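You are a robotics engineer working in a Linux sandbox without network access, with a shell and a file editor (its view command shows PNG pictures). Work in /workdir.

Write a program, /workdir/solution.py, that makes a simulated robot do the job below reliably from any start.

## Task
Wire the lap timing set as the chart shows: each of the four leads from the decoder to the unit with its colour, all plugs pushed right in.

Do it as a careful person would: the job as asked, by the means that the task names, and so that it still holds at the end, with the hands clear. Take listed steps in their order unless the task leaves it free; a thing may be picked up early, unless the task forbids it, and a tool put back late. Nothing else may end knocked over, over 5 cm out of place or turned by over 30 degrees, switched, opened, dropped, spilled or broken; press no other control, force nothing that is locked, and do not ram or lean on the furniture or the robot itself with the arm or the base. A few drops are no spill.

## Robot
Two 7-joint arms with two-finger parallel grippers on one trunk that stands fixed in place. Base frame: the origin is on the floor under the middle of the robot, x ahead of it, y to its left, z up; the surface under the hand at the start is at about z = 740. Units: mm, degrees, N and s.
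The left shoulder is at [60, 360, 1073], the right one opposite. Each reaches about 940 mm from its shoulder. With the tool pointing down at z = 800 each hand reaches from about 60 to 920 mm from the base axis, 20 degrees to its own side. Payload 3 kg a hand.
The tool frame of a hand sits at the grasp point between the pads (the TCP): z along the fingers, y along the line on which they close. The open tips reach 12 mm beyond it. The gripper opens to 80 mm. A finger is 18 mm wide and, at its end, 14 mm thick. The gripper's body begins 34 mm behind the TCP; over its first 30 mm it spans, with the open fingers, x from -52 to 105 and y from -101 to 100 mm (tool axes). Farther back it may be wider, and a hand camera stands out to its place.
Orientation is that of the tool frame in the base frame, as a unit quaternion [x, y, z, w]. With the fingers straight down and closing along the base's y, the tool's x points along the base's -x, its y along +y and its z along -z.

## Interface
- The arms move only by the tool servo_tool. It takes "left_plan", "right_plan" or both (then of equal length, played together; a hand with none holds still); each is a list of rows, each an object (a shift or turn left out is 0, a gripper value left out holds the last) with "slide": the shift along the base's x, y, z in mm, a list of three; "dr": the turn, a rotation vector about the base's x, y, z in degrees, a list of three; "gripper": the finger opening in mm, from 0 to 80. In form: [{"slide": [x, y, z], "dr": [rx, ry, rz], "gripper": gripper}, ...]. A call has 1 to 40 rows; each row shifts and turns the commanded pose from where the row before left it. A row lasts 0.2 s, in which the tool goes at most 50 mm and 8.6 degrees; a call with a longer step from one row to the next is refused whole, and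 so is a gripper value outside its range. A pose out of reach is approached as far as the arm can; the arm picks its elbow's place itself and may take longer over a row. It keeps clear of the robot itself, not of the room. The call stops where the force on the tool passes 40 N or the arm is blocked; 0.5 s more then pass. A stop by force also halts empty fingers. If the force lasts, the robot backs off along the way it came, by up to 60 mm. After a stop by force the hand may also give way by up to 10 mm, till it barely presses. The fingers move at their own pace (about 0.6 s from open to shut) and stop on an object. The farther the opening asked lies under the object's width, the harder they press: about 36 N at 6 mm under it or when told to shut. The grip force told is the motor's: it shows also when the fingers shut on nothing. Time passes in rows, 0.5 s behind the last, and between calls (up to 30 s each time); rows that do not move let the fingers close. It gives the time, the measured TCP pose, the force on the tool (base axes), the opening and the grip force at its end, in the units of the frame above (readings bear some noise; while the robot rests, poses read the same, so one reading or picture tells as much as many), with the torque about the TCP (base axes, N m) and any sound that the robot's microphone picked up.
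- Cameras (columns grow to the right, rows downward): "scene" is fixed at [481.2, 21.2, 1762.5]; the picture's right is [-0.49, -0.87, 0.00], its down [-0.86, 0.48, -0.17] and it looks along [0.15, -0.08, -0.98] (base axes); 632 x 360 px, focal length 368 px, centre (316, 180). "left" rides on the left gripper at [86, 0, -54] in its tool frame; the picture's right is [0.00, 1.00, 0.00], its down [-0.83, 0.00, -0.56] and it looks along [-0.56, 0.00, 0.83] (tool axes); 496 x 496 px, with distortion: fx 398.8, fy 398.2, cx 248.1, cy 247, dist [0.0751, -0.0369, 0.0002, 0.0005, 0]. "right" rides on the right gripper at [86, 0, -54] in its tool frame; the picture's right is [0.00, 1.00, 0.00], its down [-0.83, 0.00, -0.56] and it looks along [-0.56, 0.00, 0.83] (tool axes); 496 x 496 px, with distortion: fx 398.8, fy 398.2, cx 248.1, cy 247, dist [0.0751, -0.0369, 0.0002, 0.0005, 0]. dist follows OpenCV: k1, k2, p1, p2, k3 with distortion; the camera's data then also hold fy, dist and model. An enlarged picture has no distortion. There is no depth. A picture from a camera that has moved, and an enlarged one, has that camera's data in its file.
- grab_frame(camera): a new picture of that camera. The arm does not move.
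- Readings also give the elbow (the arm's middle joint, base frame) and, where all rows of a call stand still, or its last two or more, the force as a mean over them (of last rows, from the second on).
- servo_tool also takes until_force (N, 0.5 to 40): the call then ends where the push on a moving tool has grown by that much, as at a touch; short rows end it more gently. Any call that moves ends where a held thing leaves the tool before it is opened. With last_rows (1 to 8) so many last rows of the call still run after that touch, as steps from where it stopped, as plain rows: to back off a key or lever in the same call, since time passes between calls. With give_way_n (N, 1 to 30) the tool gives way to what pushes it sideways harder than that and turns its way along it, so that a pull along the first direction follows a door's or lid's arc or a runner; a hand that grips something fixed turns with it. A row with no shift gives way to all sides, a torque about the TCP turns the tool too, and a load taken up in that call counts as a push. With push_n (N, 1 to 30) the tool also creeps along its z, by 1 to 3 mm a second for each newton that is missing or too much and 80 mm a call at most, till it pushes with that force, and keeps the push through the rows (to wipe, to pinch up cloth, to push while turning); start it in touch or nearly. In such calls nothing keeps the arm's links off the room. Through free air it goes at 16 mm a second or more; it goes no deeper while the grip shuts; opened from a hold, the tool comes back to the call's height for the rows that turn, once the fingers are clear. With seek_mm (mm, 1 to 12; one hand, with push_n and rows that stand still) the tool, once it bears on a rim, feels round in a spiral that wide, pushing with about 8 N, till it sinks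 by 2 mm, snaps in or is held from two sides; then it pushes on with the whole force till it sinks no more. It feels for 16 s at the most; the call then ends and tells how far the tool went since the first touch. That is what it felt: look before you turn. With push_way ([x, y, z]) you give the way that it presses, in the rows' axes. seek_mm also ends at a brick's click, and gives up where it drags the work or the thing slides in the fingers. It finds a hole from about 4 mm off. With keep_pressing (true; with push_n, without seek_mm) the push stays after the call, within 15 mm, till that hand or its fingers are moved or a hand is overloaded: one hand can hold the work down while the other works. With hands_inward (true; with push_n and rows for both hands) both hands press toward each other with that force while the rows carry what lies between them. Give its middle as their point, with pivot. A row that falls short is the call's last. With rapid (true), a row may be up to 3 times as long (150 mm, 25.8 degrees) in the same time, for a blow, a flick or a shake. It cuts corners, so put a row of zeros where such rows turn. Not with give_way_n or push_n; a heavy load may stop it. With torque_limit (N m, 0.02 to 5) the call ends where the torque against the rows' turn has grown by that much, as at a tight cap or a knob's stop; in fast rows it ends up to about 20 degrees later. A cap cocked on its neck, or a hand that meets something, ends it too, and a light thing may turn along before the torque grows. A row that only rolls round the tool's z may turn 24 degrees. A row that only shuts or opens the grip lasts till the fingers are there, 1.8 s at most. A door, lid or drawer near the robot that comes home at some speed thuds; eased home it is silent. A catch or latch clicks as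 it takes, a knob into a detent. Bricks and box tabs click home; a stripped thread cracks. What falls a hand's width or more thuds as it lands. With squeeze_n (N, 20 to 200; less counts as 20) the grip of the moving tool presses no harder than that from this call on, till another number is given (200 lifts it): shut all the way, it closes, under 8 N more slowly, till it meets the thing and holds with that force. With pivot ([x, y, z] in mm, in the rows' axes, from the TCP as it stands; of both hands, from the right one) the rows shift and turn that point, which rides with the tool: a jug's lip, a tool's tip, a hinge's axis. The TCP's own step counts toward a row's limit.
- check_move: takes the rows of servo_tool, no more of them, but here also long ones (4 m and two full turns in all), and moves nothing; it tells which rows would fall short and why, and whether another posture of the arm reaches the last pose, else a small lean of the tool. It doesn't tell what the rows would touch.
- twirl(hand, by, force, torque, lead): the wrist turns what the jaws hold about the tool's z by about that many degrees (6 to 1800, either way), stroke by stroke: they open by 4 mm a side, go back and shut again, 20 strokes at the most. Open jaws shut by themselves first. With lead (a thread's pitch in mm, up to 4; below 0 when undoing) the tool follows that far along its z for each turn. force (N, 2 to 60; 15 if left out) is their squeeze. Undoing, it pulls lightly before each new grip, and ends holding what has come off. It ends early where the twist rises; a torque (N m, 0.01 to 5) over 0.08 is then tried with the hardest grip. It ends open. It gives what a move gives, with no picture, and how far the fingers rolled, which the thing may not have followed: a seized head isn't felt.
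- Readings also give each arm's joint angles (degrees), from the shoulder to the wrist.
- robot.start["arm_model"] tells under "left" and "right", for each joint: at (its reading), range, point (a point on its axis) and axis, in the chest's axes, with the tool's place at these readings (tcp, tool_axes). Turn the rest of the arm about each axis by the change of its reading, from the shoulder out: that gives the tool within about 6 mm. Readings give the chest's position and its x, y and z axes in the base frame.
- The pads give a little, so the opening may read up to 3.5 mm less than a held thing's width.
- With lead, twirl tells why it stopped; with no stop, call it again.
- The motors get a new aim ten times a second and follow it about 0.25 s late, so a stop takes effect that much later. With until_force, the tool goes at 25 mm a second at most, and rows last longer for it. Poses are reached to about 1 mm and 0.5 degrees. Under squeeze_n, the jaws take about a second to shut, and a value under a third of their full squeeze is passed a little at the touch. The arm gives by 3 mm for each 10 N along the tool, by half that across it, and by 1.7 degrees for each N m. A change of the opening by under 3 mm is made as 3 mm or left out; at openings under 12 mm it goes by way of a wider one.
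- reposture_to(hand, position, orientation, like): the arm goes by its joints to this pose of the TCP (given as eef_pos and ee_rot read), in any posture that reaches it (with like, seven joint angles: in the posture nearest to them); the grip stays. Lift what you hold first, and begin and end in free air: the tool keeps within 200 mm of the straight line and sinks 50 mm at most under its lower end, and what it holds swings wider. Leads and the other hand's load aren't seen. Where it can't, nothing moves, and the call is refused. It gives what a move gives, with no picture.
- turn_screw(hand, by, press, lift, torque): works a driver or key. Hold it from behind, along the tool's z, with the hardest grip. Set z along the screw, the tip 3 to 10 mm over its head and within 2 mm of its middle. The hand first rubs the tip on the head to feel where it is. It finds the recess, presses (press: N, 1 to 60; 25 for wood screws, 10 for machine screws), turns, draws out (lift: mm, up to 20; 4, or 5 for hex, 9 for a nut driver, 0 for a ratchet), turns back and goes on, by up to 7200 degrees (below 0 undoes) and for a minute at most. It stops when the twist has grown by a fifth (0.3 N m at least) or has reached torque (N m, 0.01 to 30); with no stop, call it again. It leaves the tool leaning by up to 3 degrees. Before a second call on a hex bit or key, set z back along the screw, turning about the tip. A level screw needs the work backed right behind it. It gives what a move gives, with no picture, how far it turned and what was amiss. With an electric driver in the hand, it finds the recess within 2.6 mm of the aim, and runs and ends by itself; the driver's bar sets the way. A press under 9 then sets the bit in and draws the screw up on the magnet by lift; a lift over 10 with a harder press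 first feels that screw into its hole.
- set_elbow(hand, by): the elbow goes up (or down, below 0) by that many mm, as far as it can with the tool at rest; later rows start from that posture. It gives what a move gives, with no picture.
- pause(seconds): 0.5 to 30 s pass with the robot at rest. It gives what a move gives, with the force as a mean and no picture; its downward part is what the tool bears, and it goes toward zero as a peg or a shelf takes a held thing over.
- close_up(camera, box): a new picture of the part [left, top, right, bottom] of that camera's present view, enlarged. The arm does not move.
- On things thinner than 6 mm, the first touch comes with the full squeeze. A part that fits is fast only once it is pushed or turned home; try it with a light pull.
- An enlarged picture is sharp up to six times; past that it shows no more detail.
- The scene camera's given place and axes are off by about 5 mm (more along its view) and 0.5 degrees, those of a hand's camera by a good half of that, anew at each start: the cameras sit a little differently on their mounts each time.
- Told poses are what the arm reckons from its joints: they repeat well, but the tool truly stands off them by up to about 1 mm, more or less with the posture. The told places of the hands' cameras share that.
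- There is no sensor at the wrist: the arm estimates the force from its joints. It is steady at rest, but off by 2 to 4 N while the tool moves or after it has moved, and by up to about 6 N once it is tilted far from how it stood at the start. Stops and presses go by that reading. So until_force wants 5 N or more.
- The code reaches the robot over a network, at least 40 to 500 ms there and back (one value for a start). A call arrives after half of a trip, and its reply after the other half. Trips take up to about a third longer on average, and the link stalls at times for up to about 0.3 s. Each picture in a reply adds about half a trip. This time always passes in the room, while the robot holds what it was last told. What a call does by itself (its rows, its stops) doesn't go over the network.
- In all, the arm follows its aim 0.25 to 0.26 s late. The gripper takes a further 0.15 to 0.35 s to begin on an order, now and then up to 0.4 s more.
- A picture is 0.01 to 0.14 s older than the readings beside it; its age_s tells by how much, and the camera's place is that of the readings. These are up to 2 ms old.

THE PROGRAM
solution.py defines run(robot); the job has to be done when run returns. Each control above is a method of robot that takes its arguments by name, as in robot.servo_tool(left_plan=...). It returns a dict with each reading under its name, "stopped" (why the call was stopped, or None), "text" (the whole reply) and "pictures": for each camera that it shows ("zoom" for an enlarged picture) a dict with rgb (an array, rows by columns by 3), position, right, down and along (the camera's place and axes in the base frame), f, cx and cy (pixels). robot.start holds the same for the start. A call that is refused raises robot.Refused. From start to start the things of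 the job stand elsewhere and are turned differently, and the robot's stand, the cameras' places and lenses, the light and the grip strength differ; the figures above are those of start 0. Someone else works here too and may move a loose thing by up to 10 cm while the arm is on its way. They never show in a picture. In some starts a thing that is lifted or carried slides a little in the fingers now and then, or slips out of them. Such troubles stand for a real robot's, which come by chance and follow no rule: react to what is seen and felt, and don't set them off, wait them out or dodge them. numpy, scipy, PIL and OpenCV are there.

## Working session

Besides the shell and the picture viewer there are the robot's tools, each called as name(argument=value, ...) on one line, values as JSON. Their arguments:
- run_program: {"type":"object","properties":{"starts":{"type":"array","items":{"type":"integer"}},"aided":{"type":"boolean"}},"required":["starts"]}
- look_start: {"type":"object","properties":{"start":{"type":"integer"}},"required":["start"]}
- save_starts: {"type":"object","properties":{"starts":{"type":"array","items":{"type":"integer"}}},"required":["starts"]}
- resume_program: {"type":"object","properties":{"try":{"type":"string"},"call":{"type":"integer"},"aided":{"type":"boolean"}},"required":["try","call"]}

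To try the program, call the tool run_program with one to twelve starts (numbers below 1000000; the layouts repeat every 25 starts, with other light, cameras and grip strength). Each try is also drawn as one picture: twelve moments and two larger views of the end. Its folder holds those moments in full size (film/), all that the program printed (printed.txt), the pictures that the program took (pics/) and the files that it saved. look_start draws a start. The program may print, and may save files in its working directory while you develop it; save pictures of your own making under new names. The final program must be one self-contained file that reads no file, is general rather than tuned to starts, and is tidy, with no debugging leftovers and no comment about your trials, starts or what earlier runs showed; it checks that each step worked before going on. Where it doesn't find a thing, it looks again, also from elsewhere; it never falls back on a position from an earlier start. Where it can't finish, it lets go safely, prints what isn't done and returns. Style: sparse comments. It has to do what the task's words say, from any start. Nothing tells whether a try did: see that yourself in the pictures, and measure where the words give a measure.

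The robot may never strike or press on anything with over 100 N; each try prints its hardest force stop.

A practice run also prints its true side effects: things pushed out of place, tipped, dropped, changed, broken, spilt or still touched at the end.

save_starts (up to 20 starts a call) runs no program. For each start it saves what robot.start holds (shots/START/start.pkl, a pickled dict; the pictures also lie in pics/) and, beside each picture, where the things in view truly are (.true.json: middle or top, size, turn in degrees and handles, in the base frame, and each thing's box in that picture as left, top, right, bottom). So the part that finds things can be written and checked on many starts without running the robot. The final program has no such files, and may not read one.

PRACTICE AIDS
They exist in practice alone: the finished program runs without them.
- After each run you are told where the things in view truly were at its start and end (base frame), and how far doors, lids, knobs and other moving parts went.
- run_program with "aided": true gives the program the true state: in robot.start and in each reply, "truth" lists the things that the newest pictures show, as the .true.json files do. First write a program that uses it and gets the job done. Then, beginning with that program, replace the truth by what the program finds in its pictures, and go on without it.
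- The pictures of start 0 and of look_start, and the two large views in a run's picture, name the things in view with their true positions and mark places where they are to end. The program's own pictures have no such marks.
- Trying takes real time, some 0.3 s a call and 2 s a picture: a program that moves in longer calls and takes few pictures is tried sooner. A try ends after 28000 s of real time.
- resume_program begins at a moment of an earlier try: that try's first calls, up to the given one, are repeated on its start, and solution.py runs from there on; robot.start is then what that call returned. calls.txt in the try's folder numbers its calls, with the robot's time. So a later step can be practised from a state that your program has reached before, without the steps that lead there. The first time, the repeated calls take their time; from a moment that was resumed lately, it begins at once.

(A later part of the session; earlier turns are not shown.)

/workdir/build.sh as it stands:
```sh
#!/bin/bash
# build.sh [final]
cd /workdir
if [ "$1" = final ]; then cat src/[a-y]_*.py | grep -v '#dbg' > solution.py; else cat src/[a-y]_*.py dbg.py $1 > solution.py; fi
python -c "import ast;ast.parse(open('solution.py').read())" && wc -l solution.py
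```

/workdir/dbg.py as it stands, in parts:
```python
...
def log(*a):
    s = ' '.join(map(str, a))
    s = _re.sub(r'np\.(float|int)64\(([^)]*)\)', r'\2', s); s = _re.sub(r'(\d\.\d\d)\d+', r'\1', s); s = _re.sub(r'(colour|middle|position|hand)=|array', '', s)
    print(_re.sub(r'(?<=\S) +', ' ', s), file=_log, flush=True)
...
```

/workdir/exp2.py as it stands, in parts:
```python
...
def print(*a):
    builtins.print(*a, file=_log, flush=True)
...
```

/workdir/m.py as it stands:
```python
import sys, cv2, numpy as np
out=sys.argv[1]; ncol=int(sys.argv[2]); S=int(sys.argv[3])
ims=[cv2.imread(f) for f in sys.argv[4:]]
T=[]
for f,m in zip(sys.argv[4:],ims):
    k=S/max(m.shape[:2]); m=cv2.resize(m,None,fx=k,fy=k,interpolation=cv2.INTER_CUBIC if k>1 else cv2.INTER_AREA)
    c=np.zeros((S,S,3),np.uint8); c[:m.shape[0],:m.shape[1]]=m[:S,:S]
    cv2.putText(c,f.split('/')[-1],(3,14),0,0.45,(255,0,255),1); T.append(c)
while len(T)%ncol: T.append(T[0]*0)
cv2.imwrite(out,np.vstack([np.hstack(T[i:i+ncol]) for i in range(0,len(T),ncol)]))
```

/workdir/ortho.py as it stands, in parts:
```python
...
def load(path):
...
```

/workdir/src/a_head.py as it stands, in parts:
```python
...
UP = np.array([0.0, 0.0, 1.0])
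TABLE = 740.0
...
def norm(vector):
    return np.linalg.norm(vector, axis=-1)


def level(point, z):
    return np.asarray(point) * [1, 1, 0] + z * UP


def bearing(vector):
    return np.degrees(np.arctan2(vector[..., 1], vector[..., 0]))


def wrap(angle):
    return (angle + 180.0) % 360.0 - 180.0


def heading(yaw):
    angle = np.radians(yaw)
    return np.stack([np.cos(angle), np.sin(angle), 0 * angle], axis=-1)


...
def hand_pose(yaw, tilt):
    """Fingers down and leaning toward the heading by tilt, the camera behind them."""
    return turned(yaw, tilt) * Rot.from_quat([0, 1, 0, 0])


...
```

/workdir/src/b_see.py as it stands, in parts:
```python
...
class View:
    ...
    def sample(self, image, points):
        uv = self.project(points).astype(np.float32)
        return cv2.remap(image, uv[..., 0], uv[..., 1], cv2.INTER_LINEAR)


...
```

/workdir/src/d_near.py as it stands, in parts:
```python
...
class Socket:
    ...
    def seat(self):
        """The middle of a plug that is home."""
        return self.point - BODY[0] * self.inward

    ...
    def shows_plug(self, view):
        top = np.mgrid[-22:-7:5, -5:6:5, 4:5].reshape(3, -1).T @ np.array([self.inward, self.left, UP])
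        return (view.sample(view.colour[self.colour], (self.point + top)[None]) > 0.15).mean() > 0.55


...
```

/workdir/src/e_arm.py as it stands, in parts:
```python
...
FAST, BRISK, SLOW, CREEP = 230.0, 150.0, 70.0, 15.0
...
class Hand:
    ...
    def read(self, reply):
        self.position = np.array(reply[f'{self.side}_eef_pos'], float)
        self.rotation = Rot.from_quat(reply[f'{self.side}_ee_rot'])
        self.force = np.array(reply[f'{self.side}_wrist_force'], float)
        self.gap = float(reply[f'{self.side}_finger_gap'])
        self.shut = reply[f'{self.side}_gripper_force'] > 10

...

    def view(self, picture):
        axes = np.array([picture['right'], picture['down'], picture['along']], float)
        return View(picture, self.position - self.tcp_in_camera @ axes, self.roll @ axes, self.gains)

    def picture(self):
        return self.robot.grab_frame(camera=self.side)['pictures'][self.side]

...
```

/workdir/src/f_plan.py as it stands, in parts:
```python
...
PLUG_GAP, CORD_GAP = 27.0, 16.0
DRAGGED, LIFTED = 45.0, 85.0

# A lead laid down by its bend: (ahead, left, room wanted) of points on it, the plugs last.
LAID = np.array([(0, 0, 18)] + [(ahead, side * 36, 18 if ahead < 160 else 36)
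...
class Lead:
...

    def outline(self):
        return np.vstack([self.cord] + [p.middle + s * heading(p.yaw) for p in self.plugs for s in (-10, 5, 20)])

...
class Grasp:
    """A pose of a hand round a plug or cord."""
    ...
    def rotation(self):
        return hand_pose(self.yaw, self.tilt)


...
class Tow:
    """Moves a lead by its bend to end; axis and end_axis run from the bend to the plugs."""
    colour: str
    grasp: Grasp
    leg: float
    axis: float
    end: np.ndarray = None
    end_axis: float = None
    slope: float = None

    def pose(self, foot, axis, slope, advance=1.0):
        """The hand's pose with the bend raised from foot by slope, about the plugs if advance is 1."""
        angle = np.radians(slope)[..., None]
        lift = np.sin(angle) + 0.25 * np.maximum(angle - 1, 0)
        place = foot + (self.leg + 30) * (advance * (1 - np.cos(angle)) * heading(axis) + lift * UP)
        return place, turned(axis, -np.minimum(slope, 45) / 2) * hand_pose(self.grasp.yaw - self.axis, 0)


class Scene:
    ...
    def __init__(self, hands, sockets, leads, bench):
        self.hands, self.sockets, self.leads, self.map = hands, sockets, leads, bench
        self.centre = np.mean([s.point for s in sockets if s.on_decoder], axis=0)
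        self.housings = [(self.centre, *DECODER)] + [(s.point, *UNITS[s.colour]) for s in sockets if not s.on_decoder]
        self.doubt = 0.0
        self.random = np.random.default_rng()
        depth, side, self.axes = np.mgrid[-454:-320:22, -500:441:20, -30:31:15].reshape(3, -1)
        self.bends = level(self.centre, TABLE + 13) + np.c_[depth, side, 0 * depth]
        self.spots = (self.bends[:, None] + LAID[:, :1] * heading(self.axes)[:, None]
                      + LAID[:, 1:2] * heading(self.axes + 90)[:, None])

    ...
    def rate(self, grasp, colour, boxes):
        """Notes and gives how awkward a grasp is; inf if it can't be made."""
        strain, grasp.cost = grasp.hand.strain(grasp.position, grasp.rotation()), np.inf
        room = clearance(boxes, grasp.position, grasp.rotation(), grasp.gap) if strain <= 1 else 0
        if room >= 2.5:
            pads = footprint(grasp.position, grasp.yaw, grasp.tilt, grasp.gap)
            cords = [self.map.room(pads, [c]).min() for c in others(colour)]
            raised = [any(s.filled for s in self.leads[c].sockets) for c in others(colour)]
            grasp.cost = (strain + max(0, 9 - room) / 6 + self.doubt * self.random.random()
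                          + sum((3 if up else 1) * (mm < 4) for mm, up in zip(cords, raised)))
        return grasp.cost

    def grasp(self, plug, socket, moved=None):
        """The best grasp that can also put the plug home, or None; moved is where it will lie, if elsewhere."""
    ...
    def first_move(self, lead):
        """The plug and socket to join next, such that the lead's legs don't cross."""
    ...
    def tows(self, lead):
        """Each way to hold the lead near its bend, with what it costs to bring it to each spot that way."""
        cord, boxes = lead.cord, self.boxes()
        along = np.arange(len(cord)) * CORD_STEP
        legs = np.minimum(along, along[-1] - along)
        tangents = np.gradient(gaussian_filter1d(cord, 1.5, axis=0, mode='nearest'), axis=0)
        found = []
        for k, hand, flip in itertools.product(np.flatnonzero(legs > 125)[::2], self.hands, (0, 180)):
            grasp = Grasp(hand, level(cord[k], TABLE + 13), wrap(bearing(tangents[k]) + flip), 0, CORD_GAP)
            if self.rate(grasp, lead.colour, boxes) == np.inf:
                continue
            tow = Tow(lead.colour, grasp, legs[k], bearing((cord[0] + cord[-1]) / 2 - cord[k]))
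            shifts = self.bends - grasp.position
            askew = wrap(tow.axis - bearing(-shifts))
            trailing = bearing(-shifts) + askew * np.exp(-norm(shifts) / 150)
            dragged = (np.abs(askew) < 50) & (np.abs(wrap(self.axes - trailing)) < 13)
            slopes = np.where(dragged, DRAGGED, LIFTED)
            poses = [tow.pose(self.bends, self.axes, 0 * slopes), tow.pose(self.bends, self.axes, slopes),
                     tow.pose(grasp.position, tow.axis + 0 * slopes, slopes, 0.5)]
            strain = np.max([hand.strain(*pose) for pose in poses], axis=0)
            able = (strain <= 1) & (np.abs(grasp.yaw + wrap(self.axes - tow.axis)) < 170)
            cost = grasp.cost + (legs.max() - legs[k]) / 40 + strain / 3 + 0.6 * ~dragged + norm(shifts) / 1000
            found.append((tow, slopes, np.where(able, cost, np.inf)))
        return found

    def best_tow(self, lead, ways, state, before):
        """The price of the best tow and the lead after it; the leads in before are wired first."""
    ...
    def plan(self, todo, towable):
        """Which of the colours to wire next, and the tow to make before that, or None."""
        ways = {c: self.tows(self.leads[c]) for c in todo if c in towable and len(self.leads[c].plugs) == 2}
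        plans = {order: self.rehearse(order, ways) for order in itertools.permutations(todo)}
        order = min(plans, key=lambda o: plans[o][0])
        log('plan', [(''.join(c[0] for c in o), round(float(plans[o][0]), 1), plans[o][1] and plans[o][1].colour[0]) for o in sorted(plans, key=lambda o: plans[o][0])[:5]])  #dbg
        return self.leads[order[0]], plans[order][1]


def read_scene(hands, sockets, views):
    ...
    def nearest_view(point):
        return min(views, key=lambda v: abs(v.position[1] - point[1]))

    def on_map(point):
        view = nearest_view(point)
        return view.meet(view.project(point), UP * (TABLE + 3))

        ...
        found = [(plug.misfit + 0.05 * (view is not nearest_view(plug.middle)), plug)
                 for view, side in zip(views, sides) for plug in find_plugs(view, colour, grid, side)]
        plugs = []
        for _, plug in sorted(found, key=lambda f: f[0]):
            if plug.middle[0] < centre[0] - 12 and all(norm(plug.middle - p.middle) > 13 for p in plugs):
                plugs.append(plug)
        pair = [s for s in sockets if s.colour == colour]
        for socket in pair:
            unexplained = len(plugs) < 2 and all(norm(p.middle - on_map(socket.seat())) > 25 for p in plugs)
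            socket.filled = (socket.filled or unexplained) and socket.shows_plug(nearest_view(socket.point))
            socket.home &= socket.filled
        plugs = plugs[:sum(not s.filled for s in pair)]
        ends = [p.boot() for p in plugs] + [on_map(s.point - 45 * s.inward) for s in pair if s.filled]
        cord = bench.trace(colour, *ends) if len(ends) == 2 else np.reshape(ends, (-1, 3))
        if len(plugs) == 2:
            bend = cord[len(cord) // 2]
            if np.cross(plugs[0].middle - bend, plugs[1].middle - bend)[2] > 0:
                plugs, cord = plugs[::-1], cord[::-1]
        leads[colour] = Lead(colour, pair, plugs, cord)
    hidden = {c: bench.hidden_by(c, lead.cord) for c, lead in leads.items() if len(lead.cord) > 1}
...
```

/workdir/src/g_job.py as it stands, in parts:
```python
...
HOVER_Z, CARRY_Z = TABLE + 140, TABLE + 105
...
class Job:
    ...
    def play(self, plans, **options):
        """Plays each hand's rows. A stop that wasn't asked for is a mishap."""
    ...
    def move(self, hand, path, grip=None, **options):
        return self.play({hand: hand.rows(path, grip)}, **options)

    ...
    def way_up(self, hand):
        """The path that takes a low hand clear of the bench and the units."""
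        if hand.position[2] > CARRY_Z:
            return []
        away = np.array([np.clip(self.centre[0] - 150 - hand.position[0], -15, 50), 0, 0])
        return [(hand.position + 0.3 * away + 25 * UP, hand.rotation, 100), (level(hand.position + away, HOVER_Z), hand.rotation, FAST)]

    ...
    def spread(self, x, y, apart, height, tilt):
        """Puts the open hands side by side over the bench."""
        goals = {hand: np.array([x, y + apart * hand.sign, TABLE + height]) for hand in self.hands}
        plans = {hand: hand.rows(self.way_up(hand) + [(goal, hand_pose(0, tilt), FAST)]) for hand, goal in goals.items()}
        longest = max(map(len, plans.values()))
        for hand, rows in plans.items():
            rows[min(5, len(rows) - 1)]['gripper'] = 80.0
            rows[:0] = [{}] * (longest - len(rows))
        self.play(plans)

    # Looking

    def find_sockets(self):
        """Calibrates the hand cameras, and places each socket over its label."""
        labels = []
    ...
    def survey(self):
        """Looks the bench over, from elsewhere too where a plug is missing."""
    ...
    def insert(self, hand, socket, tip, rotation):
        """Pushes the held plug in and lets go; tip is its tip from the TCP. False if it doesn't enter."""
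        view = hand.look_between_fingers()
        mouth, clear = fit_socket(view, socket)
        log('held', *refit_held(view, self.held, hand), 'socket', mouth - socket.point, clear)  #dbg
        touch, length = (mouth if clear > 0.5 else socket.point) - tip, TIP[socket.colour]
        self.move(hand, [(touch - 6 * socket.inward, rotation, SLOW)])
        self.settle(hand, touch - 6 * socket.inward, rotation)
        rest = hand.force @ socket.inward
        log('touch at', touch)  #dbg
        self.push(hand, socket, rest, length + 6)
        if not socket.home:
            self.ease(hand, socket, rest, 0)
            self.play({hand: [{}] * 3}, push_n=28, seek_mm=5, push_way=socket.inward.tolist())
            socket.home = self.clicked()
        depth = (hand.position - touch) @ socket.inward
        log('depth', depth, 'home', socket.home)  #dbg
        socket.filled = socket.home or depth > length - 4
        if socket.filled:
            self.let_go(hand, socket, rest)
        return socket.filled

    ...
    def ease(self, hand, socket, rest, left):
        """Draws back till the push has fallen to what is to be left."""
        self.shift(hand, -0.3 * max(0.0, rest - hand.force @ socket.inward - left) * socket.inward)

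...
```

View /workdir/v/a.png

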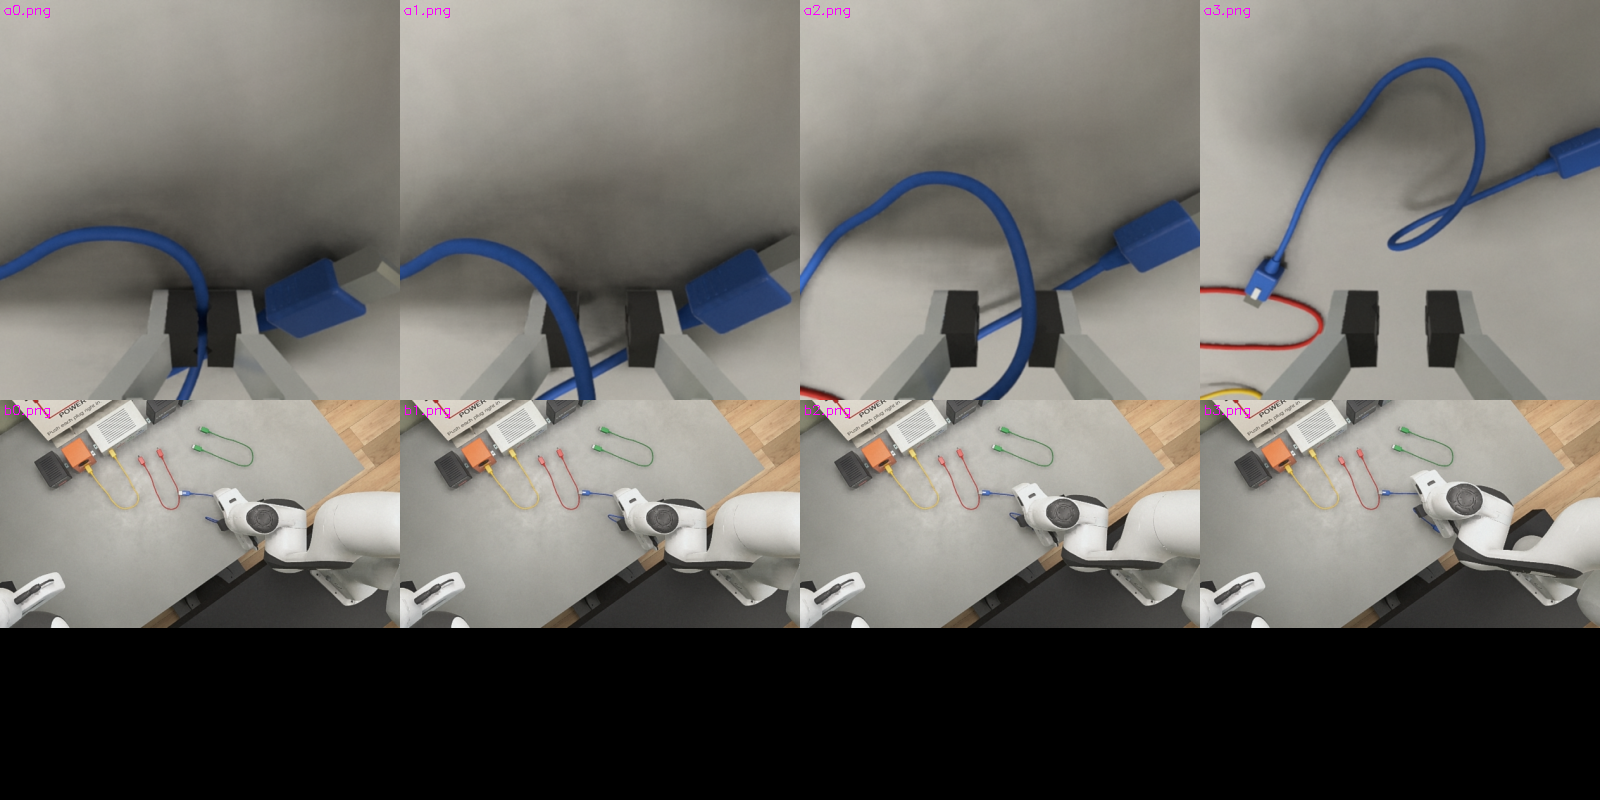

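```bash
cd /workdir && cat > exp_a.py <<'E'
def run(robot):
    job = Job(robot); h = job.hands[1]; o = job.hands[0]
    job.move(o, [(np.array([480, 230, 960.]), hand_pose(-90, 35), FAST)], grip=80)
    def snap(n):
        cv2.imwrite(f'a{n}.png', o.picture()['rgb'][::-1, ::-1, ::-1])
    g = Grasp(h, np.array([528, -30.9, 753]), 89.9, 0, 16)
    tow = Tow('blue', g, 184., 5.0, np.array([355.9, -146, 753]), 0., np.array(85.))
    foot, ahead = level(h.position, TABLE + 13), heading(tow.end_axis)
    way = [tow.pose(foot, tow.axis, share * tow.slope, 0.5) for share in (0.5, 1)]
    way += [tow.pose(tow.end + 3 * UP + 15 * share * ahead, tow.end_axis, share * tow.slope) for share in (1, 0.8, 0.6, 0.4, 0.2, 0)]
    for k, pose in enumerate(way):
        job.move(h, [(*pose, 120)]); snap(k)
E
./build.sh exp_a.py
```

```text
1295 solution.py
```

resume_program(try="015_start105", call=41)

```text
start 105: the program ran to its end; ended at 102 s after 17 calls; force stops 0; side effects: timing blue lead is still touched; picture: runs/017_start105/film.png
truly, at the start (base frame, mm): red lead middle [563.0, -31.0, 743.0]; red plug middle [682.0, -15.0, 746.0], turned -92.0 degrees; red plug middle [669.0, -83.0, 746.0], turned -99.0 degrees; yellow lead middle [528.0, 284.0, 743.0]; yellow plug middle [645.0, 256.0, 746.0], turned -120.0 degrees; yellow plug middle [610.0, 196.0, 746.0], turned -120.0 degrees; blue lead middle [603.0, -23.0, 744.0]; blue plug middle [709.0, 24.0, 746.0], turned -86.0 degrees; blue plug middle [726.0, -48.0, 746.0], turned -90.0 degrees; green lead middle [536.0, -295.0, 743.0]; green plug middle [609.0, -202.0, 746.0], turned -56.0 degrees; green plug middle [649.0, -259.0, 746.0], turned -56.0 degrees
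truly, at the end (base frame, mm): red lead middle [563.0, -31.0, 743.0]; red plug middle [682.0, -15.0, 746.0], turned -92.0 degrees; red plug middle [668.0, -83.0, 746.0], turned -99.0 degrees; yellow lead middle [641.0, 101.0, 760.0]; yellow plug middle [754.0, 150.0, 780.0], turned -90.0 degrees; yellow plug middle [754.0, 55.0, 780.0], turned -90.0 degrees; blue lead middle [427.0, -146.0, 745.0]; blue plug middle [537.0, -105.0, 746.0], turned -97.0 degrees; blue plug middle [545.0, -179.0, 746.0], turned -82.0 degrees; green lead middle [536.0, -295.0, 743.0]; green plug middle [609.0, -202.0, 746.0], turned -56.0 degrees; green plug middle [649.0, -259.0, 746.0], turned -56.0 degrees
```

```bash
cd /workdir && d=runs/017_start105; python m.py v/a.png 4 380 $d/a[0-7].png; cut -c1-70 $d/log.txt
```

```text
  t85.1 l [480.5 230.7 960.5] F [-1.6 0.8 -1.5] g 80.1 0.1 j [70, -18,
  t87.3 r [555. -27.5 897.4] F [ 1.5 -2.1 0.1] g 3.1 30.0 j [11, 33, 2
  t89.6 r [625.1 -22.5 991.7] F [-0.5 -2.2 -0.5] g 3.1 29.9 j [13, 40,
  t92.0 r [ 566.3 -145.8 995.2] F [ 0.5 -0.2 0.1] g 3.1 29.7 j [1, 18,
  t93.8 r [ 501.5 -146.6 965.6] F [ 1.6 -1.1 0.6] g 3.1 29.7 j [1, 10,
  t95.7 r [ 444.4 -145.8 921.5] F [ 2.4 -0.5 1.6] g 3.1 29.9 j [2, 6, 
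  t97.5 r [ 398.7 -146.2 875.6] F [ 3. -1.5 1.5] g 3.1 29.7 j [4, 4, 2
  t99.4 r [ 367.5 -145.4 818.6] F [ 1.6 -1.7 -0.8] g 3.1 30.0 j [8, 8,
  t101.3 r [ 356.8 -146.3 755.9] F [ 2. -0.1 -0.1] g 3.1 30.1 j [27, 2
```

View /workdir/v/a.png

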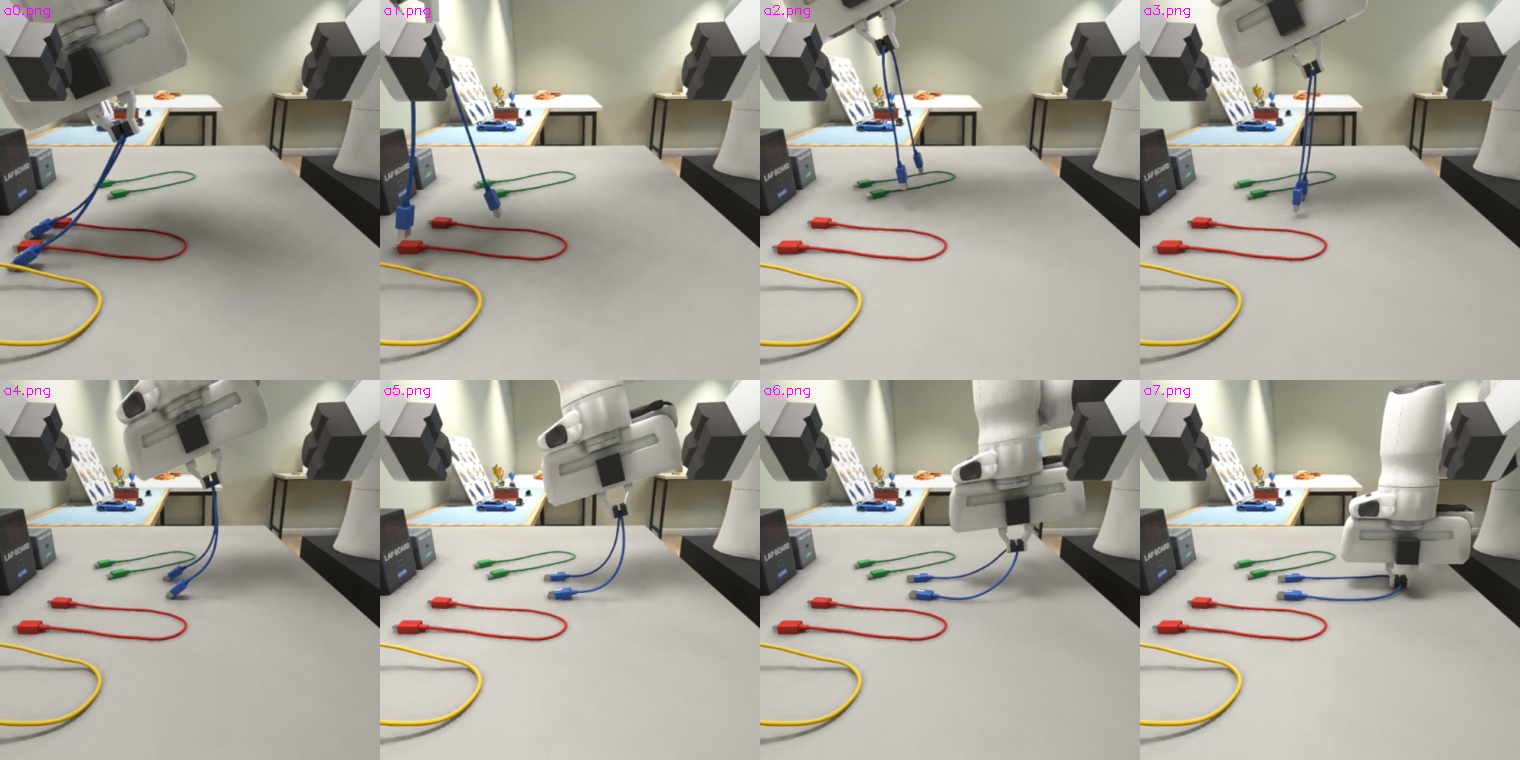

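```bash
cd /workdir && for s in 111 101; do grep -B11 -A14 "^depth.*False" runs/015_start$s/log.txt | head -30 | sed 's/ j \[[^]]*\] ely [-0-9]*//' | cut -c1-190; echo; done; grep -h '^held' runs/015_start*/log.txt | tr -d '[]' | awk '{printf "%s,%s,%s,%s|%s|%s  ", $2,$3,$4,$5,$6,$NF} NR%6==0{print ""}'
```

```text
  t39.0 l [553.9 204.1 771.4] F [ 0.5 -1.4 -0.4] g 27.0 0.1 
  t40.4 l [554.5 204.5 755.5] F [-1.4 -0.2 -1.1] g 27.0 0.0 
  t41.6 l [554.3 204.7 755.5] F [-1.4 -0.3 -1.1] g 15.3 40.0 
  t45.0 l [715.4 103.3 777.4] F [-1.2 0.1 0.3] g 15.0 39.7 
held [-0.6 0.1 -0. 2.4] 0.08 socket [ 0. 1.6 -0.3] 0.99
  t47.0 l [724.8 104.8 788.7] F [-0.9 1.1 -0.4] g 15.0 39.5 
touch at [730.9 105. 788.7]
  t49.0 l [739.1 105.1 787.8] F [-18.2 3.1 1.3] g 15.0 40.1 
  t50.0 l [740.9 104.7 788.2] F [-27.6 5.5 3.7] g 15.0 40.4 
  t50.8 l [740.9 104.8 788. ] F [-3.6 1.6 -1.4] g 15.0 40.1 
  t58.1 l [741.1 105.8 788.5] F [-1.5 -0.5 0.4] g 15.0 40.2 ['the left tool went since the first touch: [0.5, 1.0, 0.6]', 'stopped in row 3 (left hand): it sank and bears again, or is held f
depth 10.21 home False
  t59.3 l [741.1 105.8 788.6] F [ 0.4 -0.3 -0.1] g 24.9 0.0 
  t63.3 l [ 500.2 232.7 1149.6] F [ 0.8 0. -0.9] g 79.8 0.1 
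scene 2 r -- (687,6,1,0.04) (691,-62,-1,0.04) L372 ug | y ff L2092 urg | g -- (564,-17,-24,0.03) (575,-103,-29,0.03) L376 ub | b -- (502,109,-7,0.04) (481,29,1,0.06) L372 u
== press yellow socket of the unit left
  t68.2 l [737.7 200.3 849.5] F [-1. -0.3 -1.8] g 25.2 0.1 
  t70.4 l [736.2 196.9 805.3] F [0.6 0. 1.2] g 25.2 0.1 
  t72.0 l [737.1 198.2 789. ] F [-1. -0.9 -0.8] g 25.2 0.1 
  t73.2 l [737. 198.1 789. ] F [-1. -0.9 -0.8] g 0.0 29.2 
!! MISHAP there is no plug in the yellow socket of the unit
  t74.4 l [737. 198.1 789. ] F [-1. -0.9 -0.8] g 15.9 0.0 
  t77.6 l [ 498.7 232.8 1151.1] F [-0.6 1. -1.3] g 80.1 0.2 
scene 3 r -- (687,6,1,0.04) (691,-62,-1,0.04) L372 ug | y -f (577,275,71,0.08) L388 u | g -- (563,-17,-24,0.03) (575,-102,-29,0.03) L376 ub | b -- (501,109,-7,0.04) (481,30,1,0.06) L372 u
== press yellow socket of the decoder left
  t82.4 l [741.9 104.3 849.3] F [ 0.1 -0.8 -1.2] g 24.9 0.1 

  t168.8 r [681.2 54.4 771.6] F [0.1 0.3 0.9] g 31.9 0.0 
  t170.2 r [681.1 55. 755.4] F [-0.7 0.2 -0.4] g 31.9 0.1 
  t171.2 r [681.2 54.4 756.4] F [0.8 0.2 0.5] g 15.2 27.5 
  t174.6 r [ 713.4 -114.5 777.9] F [-1. 2.6 1.4] g 15.1 27.0 
held [-13.9 -1.2 2.4 -4.4] 0.20 socket [ 0. -0.7 -0.5] 0.99
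  t175.9 r [ 723.2 -115.2 789.7] F [ 0.2 1.2 -0.2] g 15.1 27.2 
touch at [ 729. -115.5 789.5]
  t177.9 r [ 736.8 -115.5 789.3] F [-16.1 -0.4 1.7] g 15.1 26.5 
  t178.9 r [ 738.6 -115.4 789.4] F [-25.5 -2.1 5.5] g 15.2 26.8 
  t179.7 r [ 738.6 -115.5 789.2] F [-0.3 1.2 -0.2] g 15.2 26.6 
  t193.3 r [ 740. -115.2 793.4] F [-1.8 0.8 -0.7] g 15.2 27.2 ['the right tool went since the first touch: [1.4, -0.1, 4.2]', 'stopped in row 3 (right hand): it sank and bears again, or is h
depth 10.98 home False
  t194.5 r [ 740. -115.2 793.4] F [-0.2 0.8 -0.6] g 25.2 0.0 
  t198.1 l [ 500.1 135.8 1150.1] F [-0.4 -0.3 -0.1] g 79.6 0.1 
scene 7 r -- (500,8,-11,0.03) (477,-69,-7,0.04) L368 u | y -- (604,206,0,0.06) (595,121,6,0.08) L376 u | b fH L404 u
== press blue socket of the decoder right
  t202.8 r [ 738. -115.4 850.4] F [-0.3 0.7 0.9] g 24.8 0.1 
  t204.2 r [ 737.4 -115.2 804.7] F [ 0.8 1.1 -0.3] g 24.8 0.1 
  t205.6 r [ 738.8 -114.9 788.6] F [ 0. 1.6 -0.5] g 24.8 0.0 
  t206.8 r [ 738.8 -114.8 788.8] F [-0.3 1.9 -0.4] g 15.2 26.8 
  t207.8 r [ 739.2 -114.8 788.9] F [-15.3 -2.1 3.9] g 15.2 27.1 
  t208.8 r [ 743.6 -114.8 789.2] F [-15. -1.6 4.1] g 15.2 26.8 ['heard: snap']
  t209.6 r [ 743.6 -114.8 789.1] F [-6.9 -0.4 2.4] g 15.2 27.1 
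  t211.2 r [ 743.6 -114.9 789.2] F [0.8 2. 0.5] g 25.2 0.0 
  t215.2 l [ 500.8 137.8 1150.3] F [ 0.5 -1. -0.9] g 79.6 0.0 
scene 8 r -- (500,8,-12,0.03) (477,-70,-7,0.04) L372 u | y -- (604,206,0,0.06) (595,121,6,0.07) L376 u

0.6,0.,-0.,-0.5|0.07|0.99  1.3,0.2,0.7,1.|0.07|0.99  -4.1,0.3,2.8,16.4|0.18|0.99  0.6,0.,-0.,4.6|0.05|0.99  2.2,0.1,-0.2,-0.2|0.07|0.99  2.7,0.1,-0.9,0.1|0.07|0.78  
3.,-0.,-1.3,-0.4|0.07|0.99  -19.9,-1.3,3.5,1.4|0.23|0.60  -13.9,-1.2,2.4,-4.4|0.20|0.99  1.7,-0.,-0.4,2.|0.07|0.99  3.7,0.1,-0.4,-0.|0.06|0.99  1.6,0.,-0.5,6.4|0.07|0.99  
-0.2,-0.,0.2,3.9|0.08|0.99  0.3,-0.,0.3,2.|0.13|0.98  1.,0.,-0.4,-0.2|0.06|0.99  1.,-0.,-0.,0.1|0.07|0.99  -4.3,0.3,4.1,13.2|0.15|0.66  0.8,0.1,2.5,10.1|0.15|0.99  
-0.,0.,0.3,-0.6|0.08|0.99  0.9,-0.,0.1,1.3|0.09|0.99  0.2,0.,0.1,1.1|0.07|0.99  2.2,0.1,-0.5,0.7|0.07|0.99  2.,0.,-0.8,0.2|0.06|0.99  0.3,0.1,0.,0.5|0.08|0.99  
-3.8,0.4,2.3,13.|0.17|0.99  1.1,0.,-0.1,-0.|0.08|0.99  0.1,-0.1,0.2,0.|0.08|0.99  1.,-0.2,0.2,0.4|0.06|0.99  -23.9,-1.6,4.8,-0.4|0.24|0.99  -0.9,-0.,1.4,-0.7|0.10|0.99  
-0.1,0.,0.1,0.|0.06|0.99  -0.8,-0.,0.2,1.2|0.09|0.98  0.8,0.,0.2,0.8|0.05|0.99  0.1,0.1,-0.5,5.9|0.08|0.98  0.8,0.1,-0.2,0.5|0.08|0.98  1.3,0.1,0.3,1.3|0.11|0.99  
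1.3,0.,-0.2,0.3|0.07|0.99  4.2,0.,-0.9,1.|0.05|0.99  0.7,0.1,1.,-1.3|0.06|0.99  2.8,0.,-0.4,0.3|0.07|0.93  3.7,0.,-1.,4.7|0.05|0.98  -2.7,0.2,2.3,4.9|0.19|0.58  
2.5,0.1,-0.4,-0.1|0.07|0.99  1.7,-0.,-0.2,-0.|0.08|0.98  3.6,0.1,-0.6,-0.3|0.06|0.99  0.6,0.1,-0.6,-0.2|0.07|0.99  2.1,0.1,-0.8,1.3|0.09|0.98  2.7,0.2,-0.4,0.5|0.07|0.99  
2.8,0.1,-0.6,-1.7|0.07|0.99  -1.4,0.4,1.8,6.|0.17|0.94  1.6,0.1,0.4,0.1|0.07|0.99  1.6,0.1,-0.3,-0.6|0.06|0.99  0.1,-0.,-0.3,-0.2|0.06|0.99  2.8,0.1,-0.6,-0.2|0.07|0.99  
-3.7,0.2,1.8,5.3|0.18|0.98  0.4,0.1,0.2,0.3|0.09|0.99  0.4,0.1,0.3,0.7|0.11|0.98  1.8,0.,-0.6,-0.1|0.05|0.99  -0.5,0.1,1.3,-5.4|0.08|0.99  -0.6,0.1,-0.,2.4|0.08|0.99  
0.6,0.,-0.,-0.1|0.09|0.99  2.3,0.1,-0.3,4.8|0.11|0.98  1.9,0.1,-0.6,0.|0.06|0.99  3.7,0.2,-0.4,0.4|0.07|0.99  3.2,0.1,-0.8,-0.7|0.09|0.99  -4.2,0.4,2.2,5.8|0.17|0.87  
1.8,0.1,-0.7,-0.5|0.07|0.99  -0.3,-0.,0.5,0.7|0.07|0.99  1.4,0.1,0.,-0.3|0.08|0.99  -5.,0.1,1.9,2.3|0.17|0.81  1.7,0.,0.5,1.6|0.07|0.99  -0.,0.1,0.5,-0.5|0.07|0.99  
-0.1,-0.1,0.5,-0.1|0.08|0.99  -0.5,0.1,2.9,16.1|0.20|0.99  0.9,0.1,0.2,-0.1|0.06|0.99  1.5,0.1,0.1,1.|0.10|0.98  1.7,0.1,0.3,-0.1|0.06|0.99  0.2,0.1,0.5,-0.9|0.08|0.99  
0.2,-0.,0.3,0.2|0.08|0.99  -0.1,-0.,-0.1,-0.2|0.07|0.99  1.9,-0.1,-0.3,-0.|0.07|0.99  -1.1,0.2,2.2,6.9|0.14|0.99  
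```

```bash
cd /workdir && grep -c '!)' runs/015_start*/log.txt | tr '\n' ' '; python - <<'E'
import re
def sub(path, a, b, n=1):
    s = open(path).read(); assert s.count(a) >= 1, (path, a); open(path, 'w').write(s.replace(a, b) if n == 0 else s.replace(a, b, n))
import builtins
open('/workdir/ed.py','w').write('''def sub(path, a, b):
    path = '/workdir/src/' + path + '.py'
    s = open(path).read(); assert s.count(a) == 1, (path, s.count(a), a); open(path, 'w').write(s.replace(a, b))
''')
E
python - <<'E'
import sys; sys.path.insert(0,'/workdir')
from ed import sub
sub('d_near', "np.mgrid[-22:-7:5, -5:6:5, 4:5]", "np.mgrid[-8:1:2, -5:6:5, 6:7]")
sub('d_near', "> 0.15).mean() > 0.55", "> 0.15).mean() > 0.4")
sub('f_plan', """            unexplained = len(plugs) < 2 and all(norm(p.middle - on_map(socket.seat())) > 25 for p in plugs)
            socket.filled = (socket.filled or unexplained) and socket.shows_plug(nearest_view(socket.point))
            socket.home &= socket.filled
""", """            missing = len(plugs) + sum(s.filled for s in pair) < 2
            socket.filled = (socket.filled or missing) and socket.shows_plug(nearest_view(socket.point))
            socket.home &= socket.filled
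""")
sub('f_plan', "np.random.default_rng()", "RANDOM")
s=open('/workdir/src/f_plan.py').read().replace("        self.random = RANDOM\n","").replace("self.random.","RANDOM.").replace("DRAGGED, LIFTED = 45.0, 85.0\n","DRAGGED, LIFTED = 45.0, 85.0\nRANDOM = np.random.default_rng(0)\n")
open('/workdir/src/f_plan.py','w').write(s)
E
cat dev.py; cat > t1.py <<'E'
from ortho import *
import glob
E_,F_=[],[]
for f in sorted(glob.glob('runs/015_start1*/survey0[0-9].pkl')):
    h,S,V=load(f)
    for s in S:
        v=min(V,key=lambda v:abs(v.position[1]-s.point[1]))
        top=np.mgrid[-8:1:2,-5:6:5,6:7].reshape(3,-1).T@np.array([s.inward,s.left,UP])
        x=(v.sample(v.colour[s.colour],(s.point+top)[None])>0.15).mean()
        if s.home: F_.append((round(x,2),f[9:],str(s)))
        elif not s.filled: E_.append((round(x,2),f[9:],str(s)))
print(len(F_),sorted(F_)[:5]); print(len(E_),sorted(E_)[-8:])
E
python t1.py
```

```text
runs/015_start100/log.txt:0 runs/015_start101/log.txt:0 runs/015_start102/log.txt:0 runs/015_start103/log.txt:0 runs/015_start104/log.txt:0 runs/015_start105/log.txt:41 runs/015_start106/log.txt:3 runs/015_start107/log.txt:0 runs/015_start108/log.txt:0 runs/015_start111/log.txt:0 runs/015_start112/log.txt:0 runs/015_start113/log.txt:0 import pickle,time,sys,json,glob
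exec(''.join(open(f).read() for f in sorted(glob.glob('/workdir/src/[a-y]_*.py'))))
np.set_printoptions(precision=1,suppress=True,linewidth=200)
def start_view(i,h):
    s=pickle.load(open(f'/workdir/shots/{i}/start.pkl','rb'))
    p=s['pictures'][h]; m,roll=fit_mount([p],s[h+'_finger_gap'])
    A=np.array([p['right'],p['down'],p['along']]); pos=np.array(s[h+'_eef_pos'])-m@A
    return View(p,pos,roll@A,white_gains(p))
def raw_view(f,gains=None):
    if f.endswith('.pkl'):
        P=pickle.load(open(f,'rb'))['pictures']; p=P['zoom'] if 'zoom' in P else list(P.values())[0]
    else:
        p=json.load(open(f.replace('.png','.json'))); p['rgb']=cv2.imread(f)[...,::-1].copy()
    return View(p,p['position'],[p['right'],p['down'],p['along']],white_gains(p) if gains is None else gains)
def overlay(v,colour,middle,rot,r=36,S=300,shapes=None,chan=False):
    c=v.project(middle); k=v.focal[0]/((middle-v.position)@v.axes[2]); z=S/(2*r*k)
    M=np.array([[z,0,S/2-z*c[0]],[0,z,S/2-z*c[1]]])
    src=np.clip(v.rgb,0,255).astype(np.uint8) if not chan else cv2.cvtColor((np.clip(v.colour[colour],0,1)*255).astype(np.uint8),cv2.COLOR_GRAY2RGB)
    im=cv2.warpAffine(src,M,(S,S),flags=cv2.INTER_CUBIC)
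    for sh in shapes or [BODY_SHAPE,BOOT_SHAPE]:
        q=v.project(middle+rot.apply(sh))*z+M[:,2]
        cv2.polylines(im,[(cv2.convexHull(q.astype(np.float32))*16).astype(np.int32)],True,(255,0,255),1,cv2.LINE_AA,4)
    return im
def sheet(ims,n,f='/workdir/v/a.png'):
    ims=list(ims)
    while len(ims)%n: ims.append(ims[0]*0)
    cv2.imwrite(f,np.vstack([np.hstack(ims[i:i+n]) for i in range(0,len(ims),n)])[...,::-1])
202 [(np.float64(0.6), 'start101/survey06.pkl', 'green socket of the unit'), (np.float64(0.67), 'start101/survey08.pkl', 'blue socket of the unit'), (np.float64(0.67), 'start106/survey05.pkl', 'blue socket of the unit'), (np.float64(0.67), 'start106/survey06.pkl', 'blue socket of the unit'), (np.float64(0.67), 'start106/survey07.pkl', 'blue socket of the unit')]
748 [(np.float64(0.0), 'start113/survey07.pkl', 'blue socket of the unit'), (np.float64(0.0), 'start113/survey07.pkl', 'green socket of the decoder'), (np.float64(0.0), 'start113/survey07.pkl', 'green socket of the unit'), (np.float64(0.0), 'start113/survey08.pkl', 'blue socket of the decoder'), (np.float64(0.0), 'start113/survey08.pkl', 'blue socket of the unit'), (np.float64(0.0), 'start113/survey08.pkl', 'green socket of the decoder'), (np.float64(0.0), 'start113/survey09.pkl', 'blue socket of the decoder'), (np.float64(0.0), 'start113/survey09.pkl', 'blue socket of the unit')]
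```

```bash
cd /workdir && python - <<'E'
from ed import sub
sub('d_near', "> 0.15).mean() > 0.4", "> 0.15).mean() > 0.3")
# flip
sub('f_plan', '''    def outline(self):''', '''    def upside_down(self):
        return len(self.plugs) == 2 and all(plug.roll for plug in self.plugs)

    def outline(self):''')
sub('f_plan', '''    """Moves a lead by its bend to end; axis and end_axis run from the bend to the plugs."""
    colour: str
    grasp: Grasp
    leg: float
    axis: float
''', '''    """Moves a lead by its bend to end. axis and end_axis run from the bend to the plugs; spin 180 turns it over."""
    colour: str
    grasp: Grasp
    leg: float
    axis: float
    spin: float
''')
sub('f_plan', '''    def pose(self, foot, axis, slope, advance=1.0):
        """The hand's pose with the bend raised from foot by slope, about the plugs if advance is 1."""
''', '''    def pose(self, foot, axis, slope, laying=True):
        """The hand's pose with the bend raised from foot by slope, on the way down or up."""
        advance, spin = (1.0, self.spin) if laying else (0.6, 0.0)
''')
sub('f_plan', "hand_pose(self.grasp.yaw - self.axis, 0)", "hand_pose(self.grasp.yaw - self.axis + spin, 0)")
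sub('f_plan', "bearing((cord[0] + cord[-1]) / 2 - cord[k]))", "bearing((cord[0] + cord[-1]) / 2 - cord[k]), 180 * lead.upside_down())")
sub('f_plan', "dragged = (np.abs(askew) < 50) & (np.abs(wrap(self.axes - trailing)) < 13)", "dragged = (np.abs(askew) < 50) & (np.abs(wrap(self.axes - trailing)) < 13) & (tow.spin == 0)")
sub('f_plan', "tow.pose(grasp.position, tow.axis + 0 * slopes, slopes, 0.5)]", "tow.pose(grasp.position, tow.axis + 0 * slopes, slopes, False)]")
sub('f_plan', "able = (strain <= 1) & (np.abs(grasp.yaw + wrap(self.axes - tow.axis)) < 170)", "able = (strain <= 1) & (~dragged | (np.abs(grasp.yaw + wrap(self.axes - tow.axis)) < 170))")
sub('f_plan', '''        return self.leads[order[0]], plans[order][1]
''', '''        lead, tow = self.leads[order[0]], plans[order][1]
        if not tow and lead.upside_down() and ways.get(lead.colour):
            price, tow, _ = self.best_tow(lead, ways[lead.colour], self.leads, [])
            tow = tow if price < np.inf else None
        return lead, tow
''')
sub('g_job', '''        way = [tow.pose(foot, tow.axis, share * tow.slope, 0.5) for share in (0.5, 1)]
        way += [tow.pose(tow.end + 3 * UP + 15 * share * ahead, tow.end_axis, share * tow.slope)
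                for share in (1, 0.8, 0.6, 0.4, 0.2, 0)]
        self.move(hand, [(*pose, 120) for pose in way])
''', '''        up = [tow.pose(foot, tow.axis, share * tow.slope, False) for share in (0.4, 0.7, 1)]
        down = [tow.pose(tow.end + 3 * UP + 25 * share * ahead, tow.end_axis, share * tow.slope)
                for share in (1, 0.8, 0.6, 0.4, 0.2, 0)]
        gentle = 40 if tow.slope == LIFTED else 100
        self.move(hand, [(*pose, speed) for pose, speed in zip(up + down[:1], (100, 100, gentle, 100))])
        if tow.slope == LIFTED:
            self.robot.pause(seconds=4)  # till the plugs have stopped swinging
        self.move(hand, [(*pose, speed) for pose, speed in zip(down[1:], (gentle, SLOW, 100, 100, 100))])
''')
sub('g_job', "return [(hand.position + 0.3 * away + 25 * UP, hand.rotation, 100), (level(hand.position + away, HOVER_Z), hand.rotation, FAST)]",
 """return [(hand.position + 0.3 * np.minimum(away, 0) + 35 * UP, hand.rotation, 100),
                (level(hand.position + away, HOVER_Z), hand.rotation, FAST)]""")
sub('g_job', '''        self.play(plans)

    # Looking
''', '''        self.play(plans)
        for hand in self.hands:
            hand.square_elbow()

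    # Looking
''')
sub('e_arm', '''        self.shut = reply''', '''        self.joints = reply[f'{self.side}_joint angles']
        self.shut = reply''')
sub('e_arm', '''    def view(self, picture):''', '''    def square_elbow(self):
        """Undoes the drift of the upper arm, which would else swing the elbow out to the side."""
        if abs(self.joints[2]) > 25:
            facing = float(-self.sign * bearing(self.position - self.shoulder))
            try:
                self.read(self.robot.reposture_to(hand=self.side, position=self.position.tolist(),
                                                  orientation=self.rotation.as_quat().tolist(),
                                                  like=[facing, 0, 0, 107, 0, 96, facing]))
                log('reposture', self.side, self.joints, self.position)  #dbg
            except self.robot.Refused as refusal:
                print(f'The {self.side} elbow stays as it is: {refusal}')

    def view(self, picture):''')
sub('g_job', '''        if not socket.home:
            self.ease(hand, socket, rest, 0)
            self.play(''', '''        if not socket.home and (hand.position - touch) @ socket.inward < length - 5:
            self.ease(hand, socket, rest, 0)
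            self.play(''')
sub('g_job', "depth > length - 4", "depth > length - 5")
E
cat > exp_a.py <<'E'
def run(robot):
    job = Job(robot); job.find_sockets()
    for colour in ('green', 'blue'):
        job.survey()
        lead = job.scene.leads[colour]
        for p in lead.plugs: p.roll = 180.
        price, tow, _ = job.scene.best_tow(lead, job.scene.tows(lead), job.scene.leads, [])
        job.tow(tow)
        job.survey()
        lead = job.scene.leads[colour]
        plug, socket = job.scene.first_move(lead)
        la = job.look_at
        def look_at(p, g):
            s, g = la(p, g); s.roll = 0.; return s, g
        job.look_at = look_at
        try: job.seat(plug, socket, job.scene.grasp(plug, socket))
        except Mishap as m: log('!! MISHAP', m)
        job.look_at = la
    job.survey()
E
./build.sh exp_a.py
```

```text
1331 solution.py
```

run_program(starts=[2,10])

```text
start 2: the program crashed; ended at 113 s after 47 calls; force stops 0; side effects: none; picture: runs/018_start2/film.png
truly, at the start (base frame, mm): red lead middle [530.0, -178.0, 743.0]; red plug middle [614.0, -94.0, 746.0], turned -62.0 degrees; red plug middle [647.0, -156.0, 746.0], turned -62.0 degrees; yellow lead middle [574.0, 126.0, 743.0]; yellow plug middle [684.0, 175.0, 746.0], turned -83.0 degrees; yellow plug middle [693.0, 106.0, 746.0], turned -83.0 degrees; blue lead middle [561.0, -55.0, 743.0]; blue plug middle [654.0, 22.0, 746.0], turned -68.0 degrees; blue plug middle [681.0, -43.0, 746.0], turned -68.0 degrees; green lead middle [602.0, -403.0, 743.0]; green plug middle [711.0, -358.0, 746.0], turned -85.0 degrees; green plug middle [718.0, -428.0, 746.0], turned -85.0 degrees
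truly, at the end (base frame, mm): red lead middle [530.0, -178.0, 743.0]; red plug middle [614.0, -94.0, 746.0], turned -62.0 degrees; red plug middle [647.0, -156.0, 746.0], turned -62.0 degrees; yellow lead middle [574.0, 126.0, 743.0]; yellow plug middle [684.0, 175.0, 746.0], turned -83.0 degrees; yellow plug middle [693.0, 106.0, 746.0], turned -83.0 degrees; blue lead middle [486.0, -94.0, 745.0]; blue plug middle [597.0, -71.0, 746.0], turned 128.0 degrees; blue plug middle [571.0, 0.0, 746.0], turned 120.0 degrees; green lead middle [605.0, -367.0, 755.0]; green plug middle [752.0, -375.0, 780.0], turned 90.0 degrees; green plug middle [631.0, -243.0, 746.0], turned 138.0 degrees
Traceback (most recent call last):
  File "solution.py", line 1328, in run
    try: job.seat(plug, socket, job.scene.grasp(plug, socket))
         ~~~~~~~~^^^^^^^^^^^^^^^^^^^^^^^^^^^^^^^^^^^^^^^^^^^^^
  File "solution.py", line 1136, in seat
    hand, lead = grasp.hand, self.scene.leads[plug.colour]
                 ^^^^^^^^^^
AttributeError: 'NoneType' object has no attribute 'hand'

start 10: the program ran to its end; ended at 152 s after 68 calls; force stops 0; side effects: none; picture: runs/018_start10/film.png
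truly, at the start (base frame, mm): red lead middle [590.0, -92.0, 743.0]; red plug middle [702.0, -53.0, 746.0], turned -88.0 degrees; red plug middle [705.0, -123.0, 746.0], turned -88.0 degrees; yellow lead middle [488.0, 226.0, 743.0]; yellow plug middle [605.0, 257.0, 746.0], turned -92.0 degrees; yellow plug middle [602.0, 187.0, 746.0], turned -92.0 degrees; blue lead middle [528.0, 19.0, 743.0]; blue plug middle [623.0, 93.0, 746.0], turned -69.0 degrees; blue plug middle [648.0, 28.0, 746.0], turned -69.0 degrees; green lead middle [593.0, -209.0, 743.0]; green plug middle [701.0, -159.0, 746.0], turned -82.0 degrees; green plug middle [710.0, -229.0, 746.0], turned -82.0 degrees; wiring chart middle [950.0, 45.0, 926.0], turned -90.0 degrees
truly, at the end (base frame, mm): red lead middle [590.0, -93.0, 743.0]; red plug middle [702.0, -53.0, 746.0], turned -88.0 degrees; red plug middle [705.0, -123.0, 746.0], turned -88.0 degrees; yellow lead middle [488.0, 226.0, 743.0]; yellow plug middle [605.0, 257.0, 746.0], turned -92.0 degrees; yellow plug middle [602.0, 187.0, 746.0], turned -92.0 degrees; blue lead middle [604.0, -80.0, 756.0]; blue plug middle [754.0, -120.0, 780.0], turned 90.0 degrees; blue plug middle [623.0, 70.0, 746.0], turned 150.0 degrees; green lead middle [614.0, -255.0, 755.0]; green plug middle [752.0, -225.0, 780.0], turned 90.0 degrees; green plug middle [635.0, -152.0, 746.0], turned 135.0 degrees
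```

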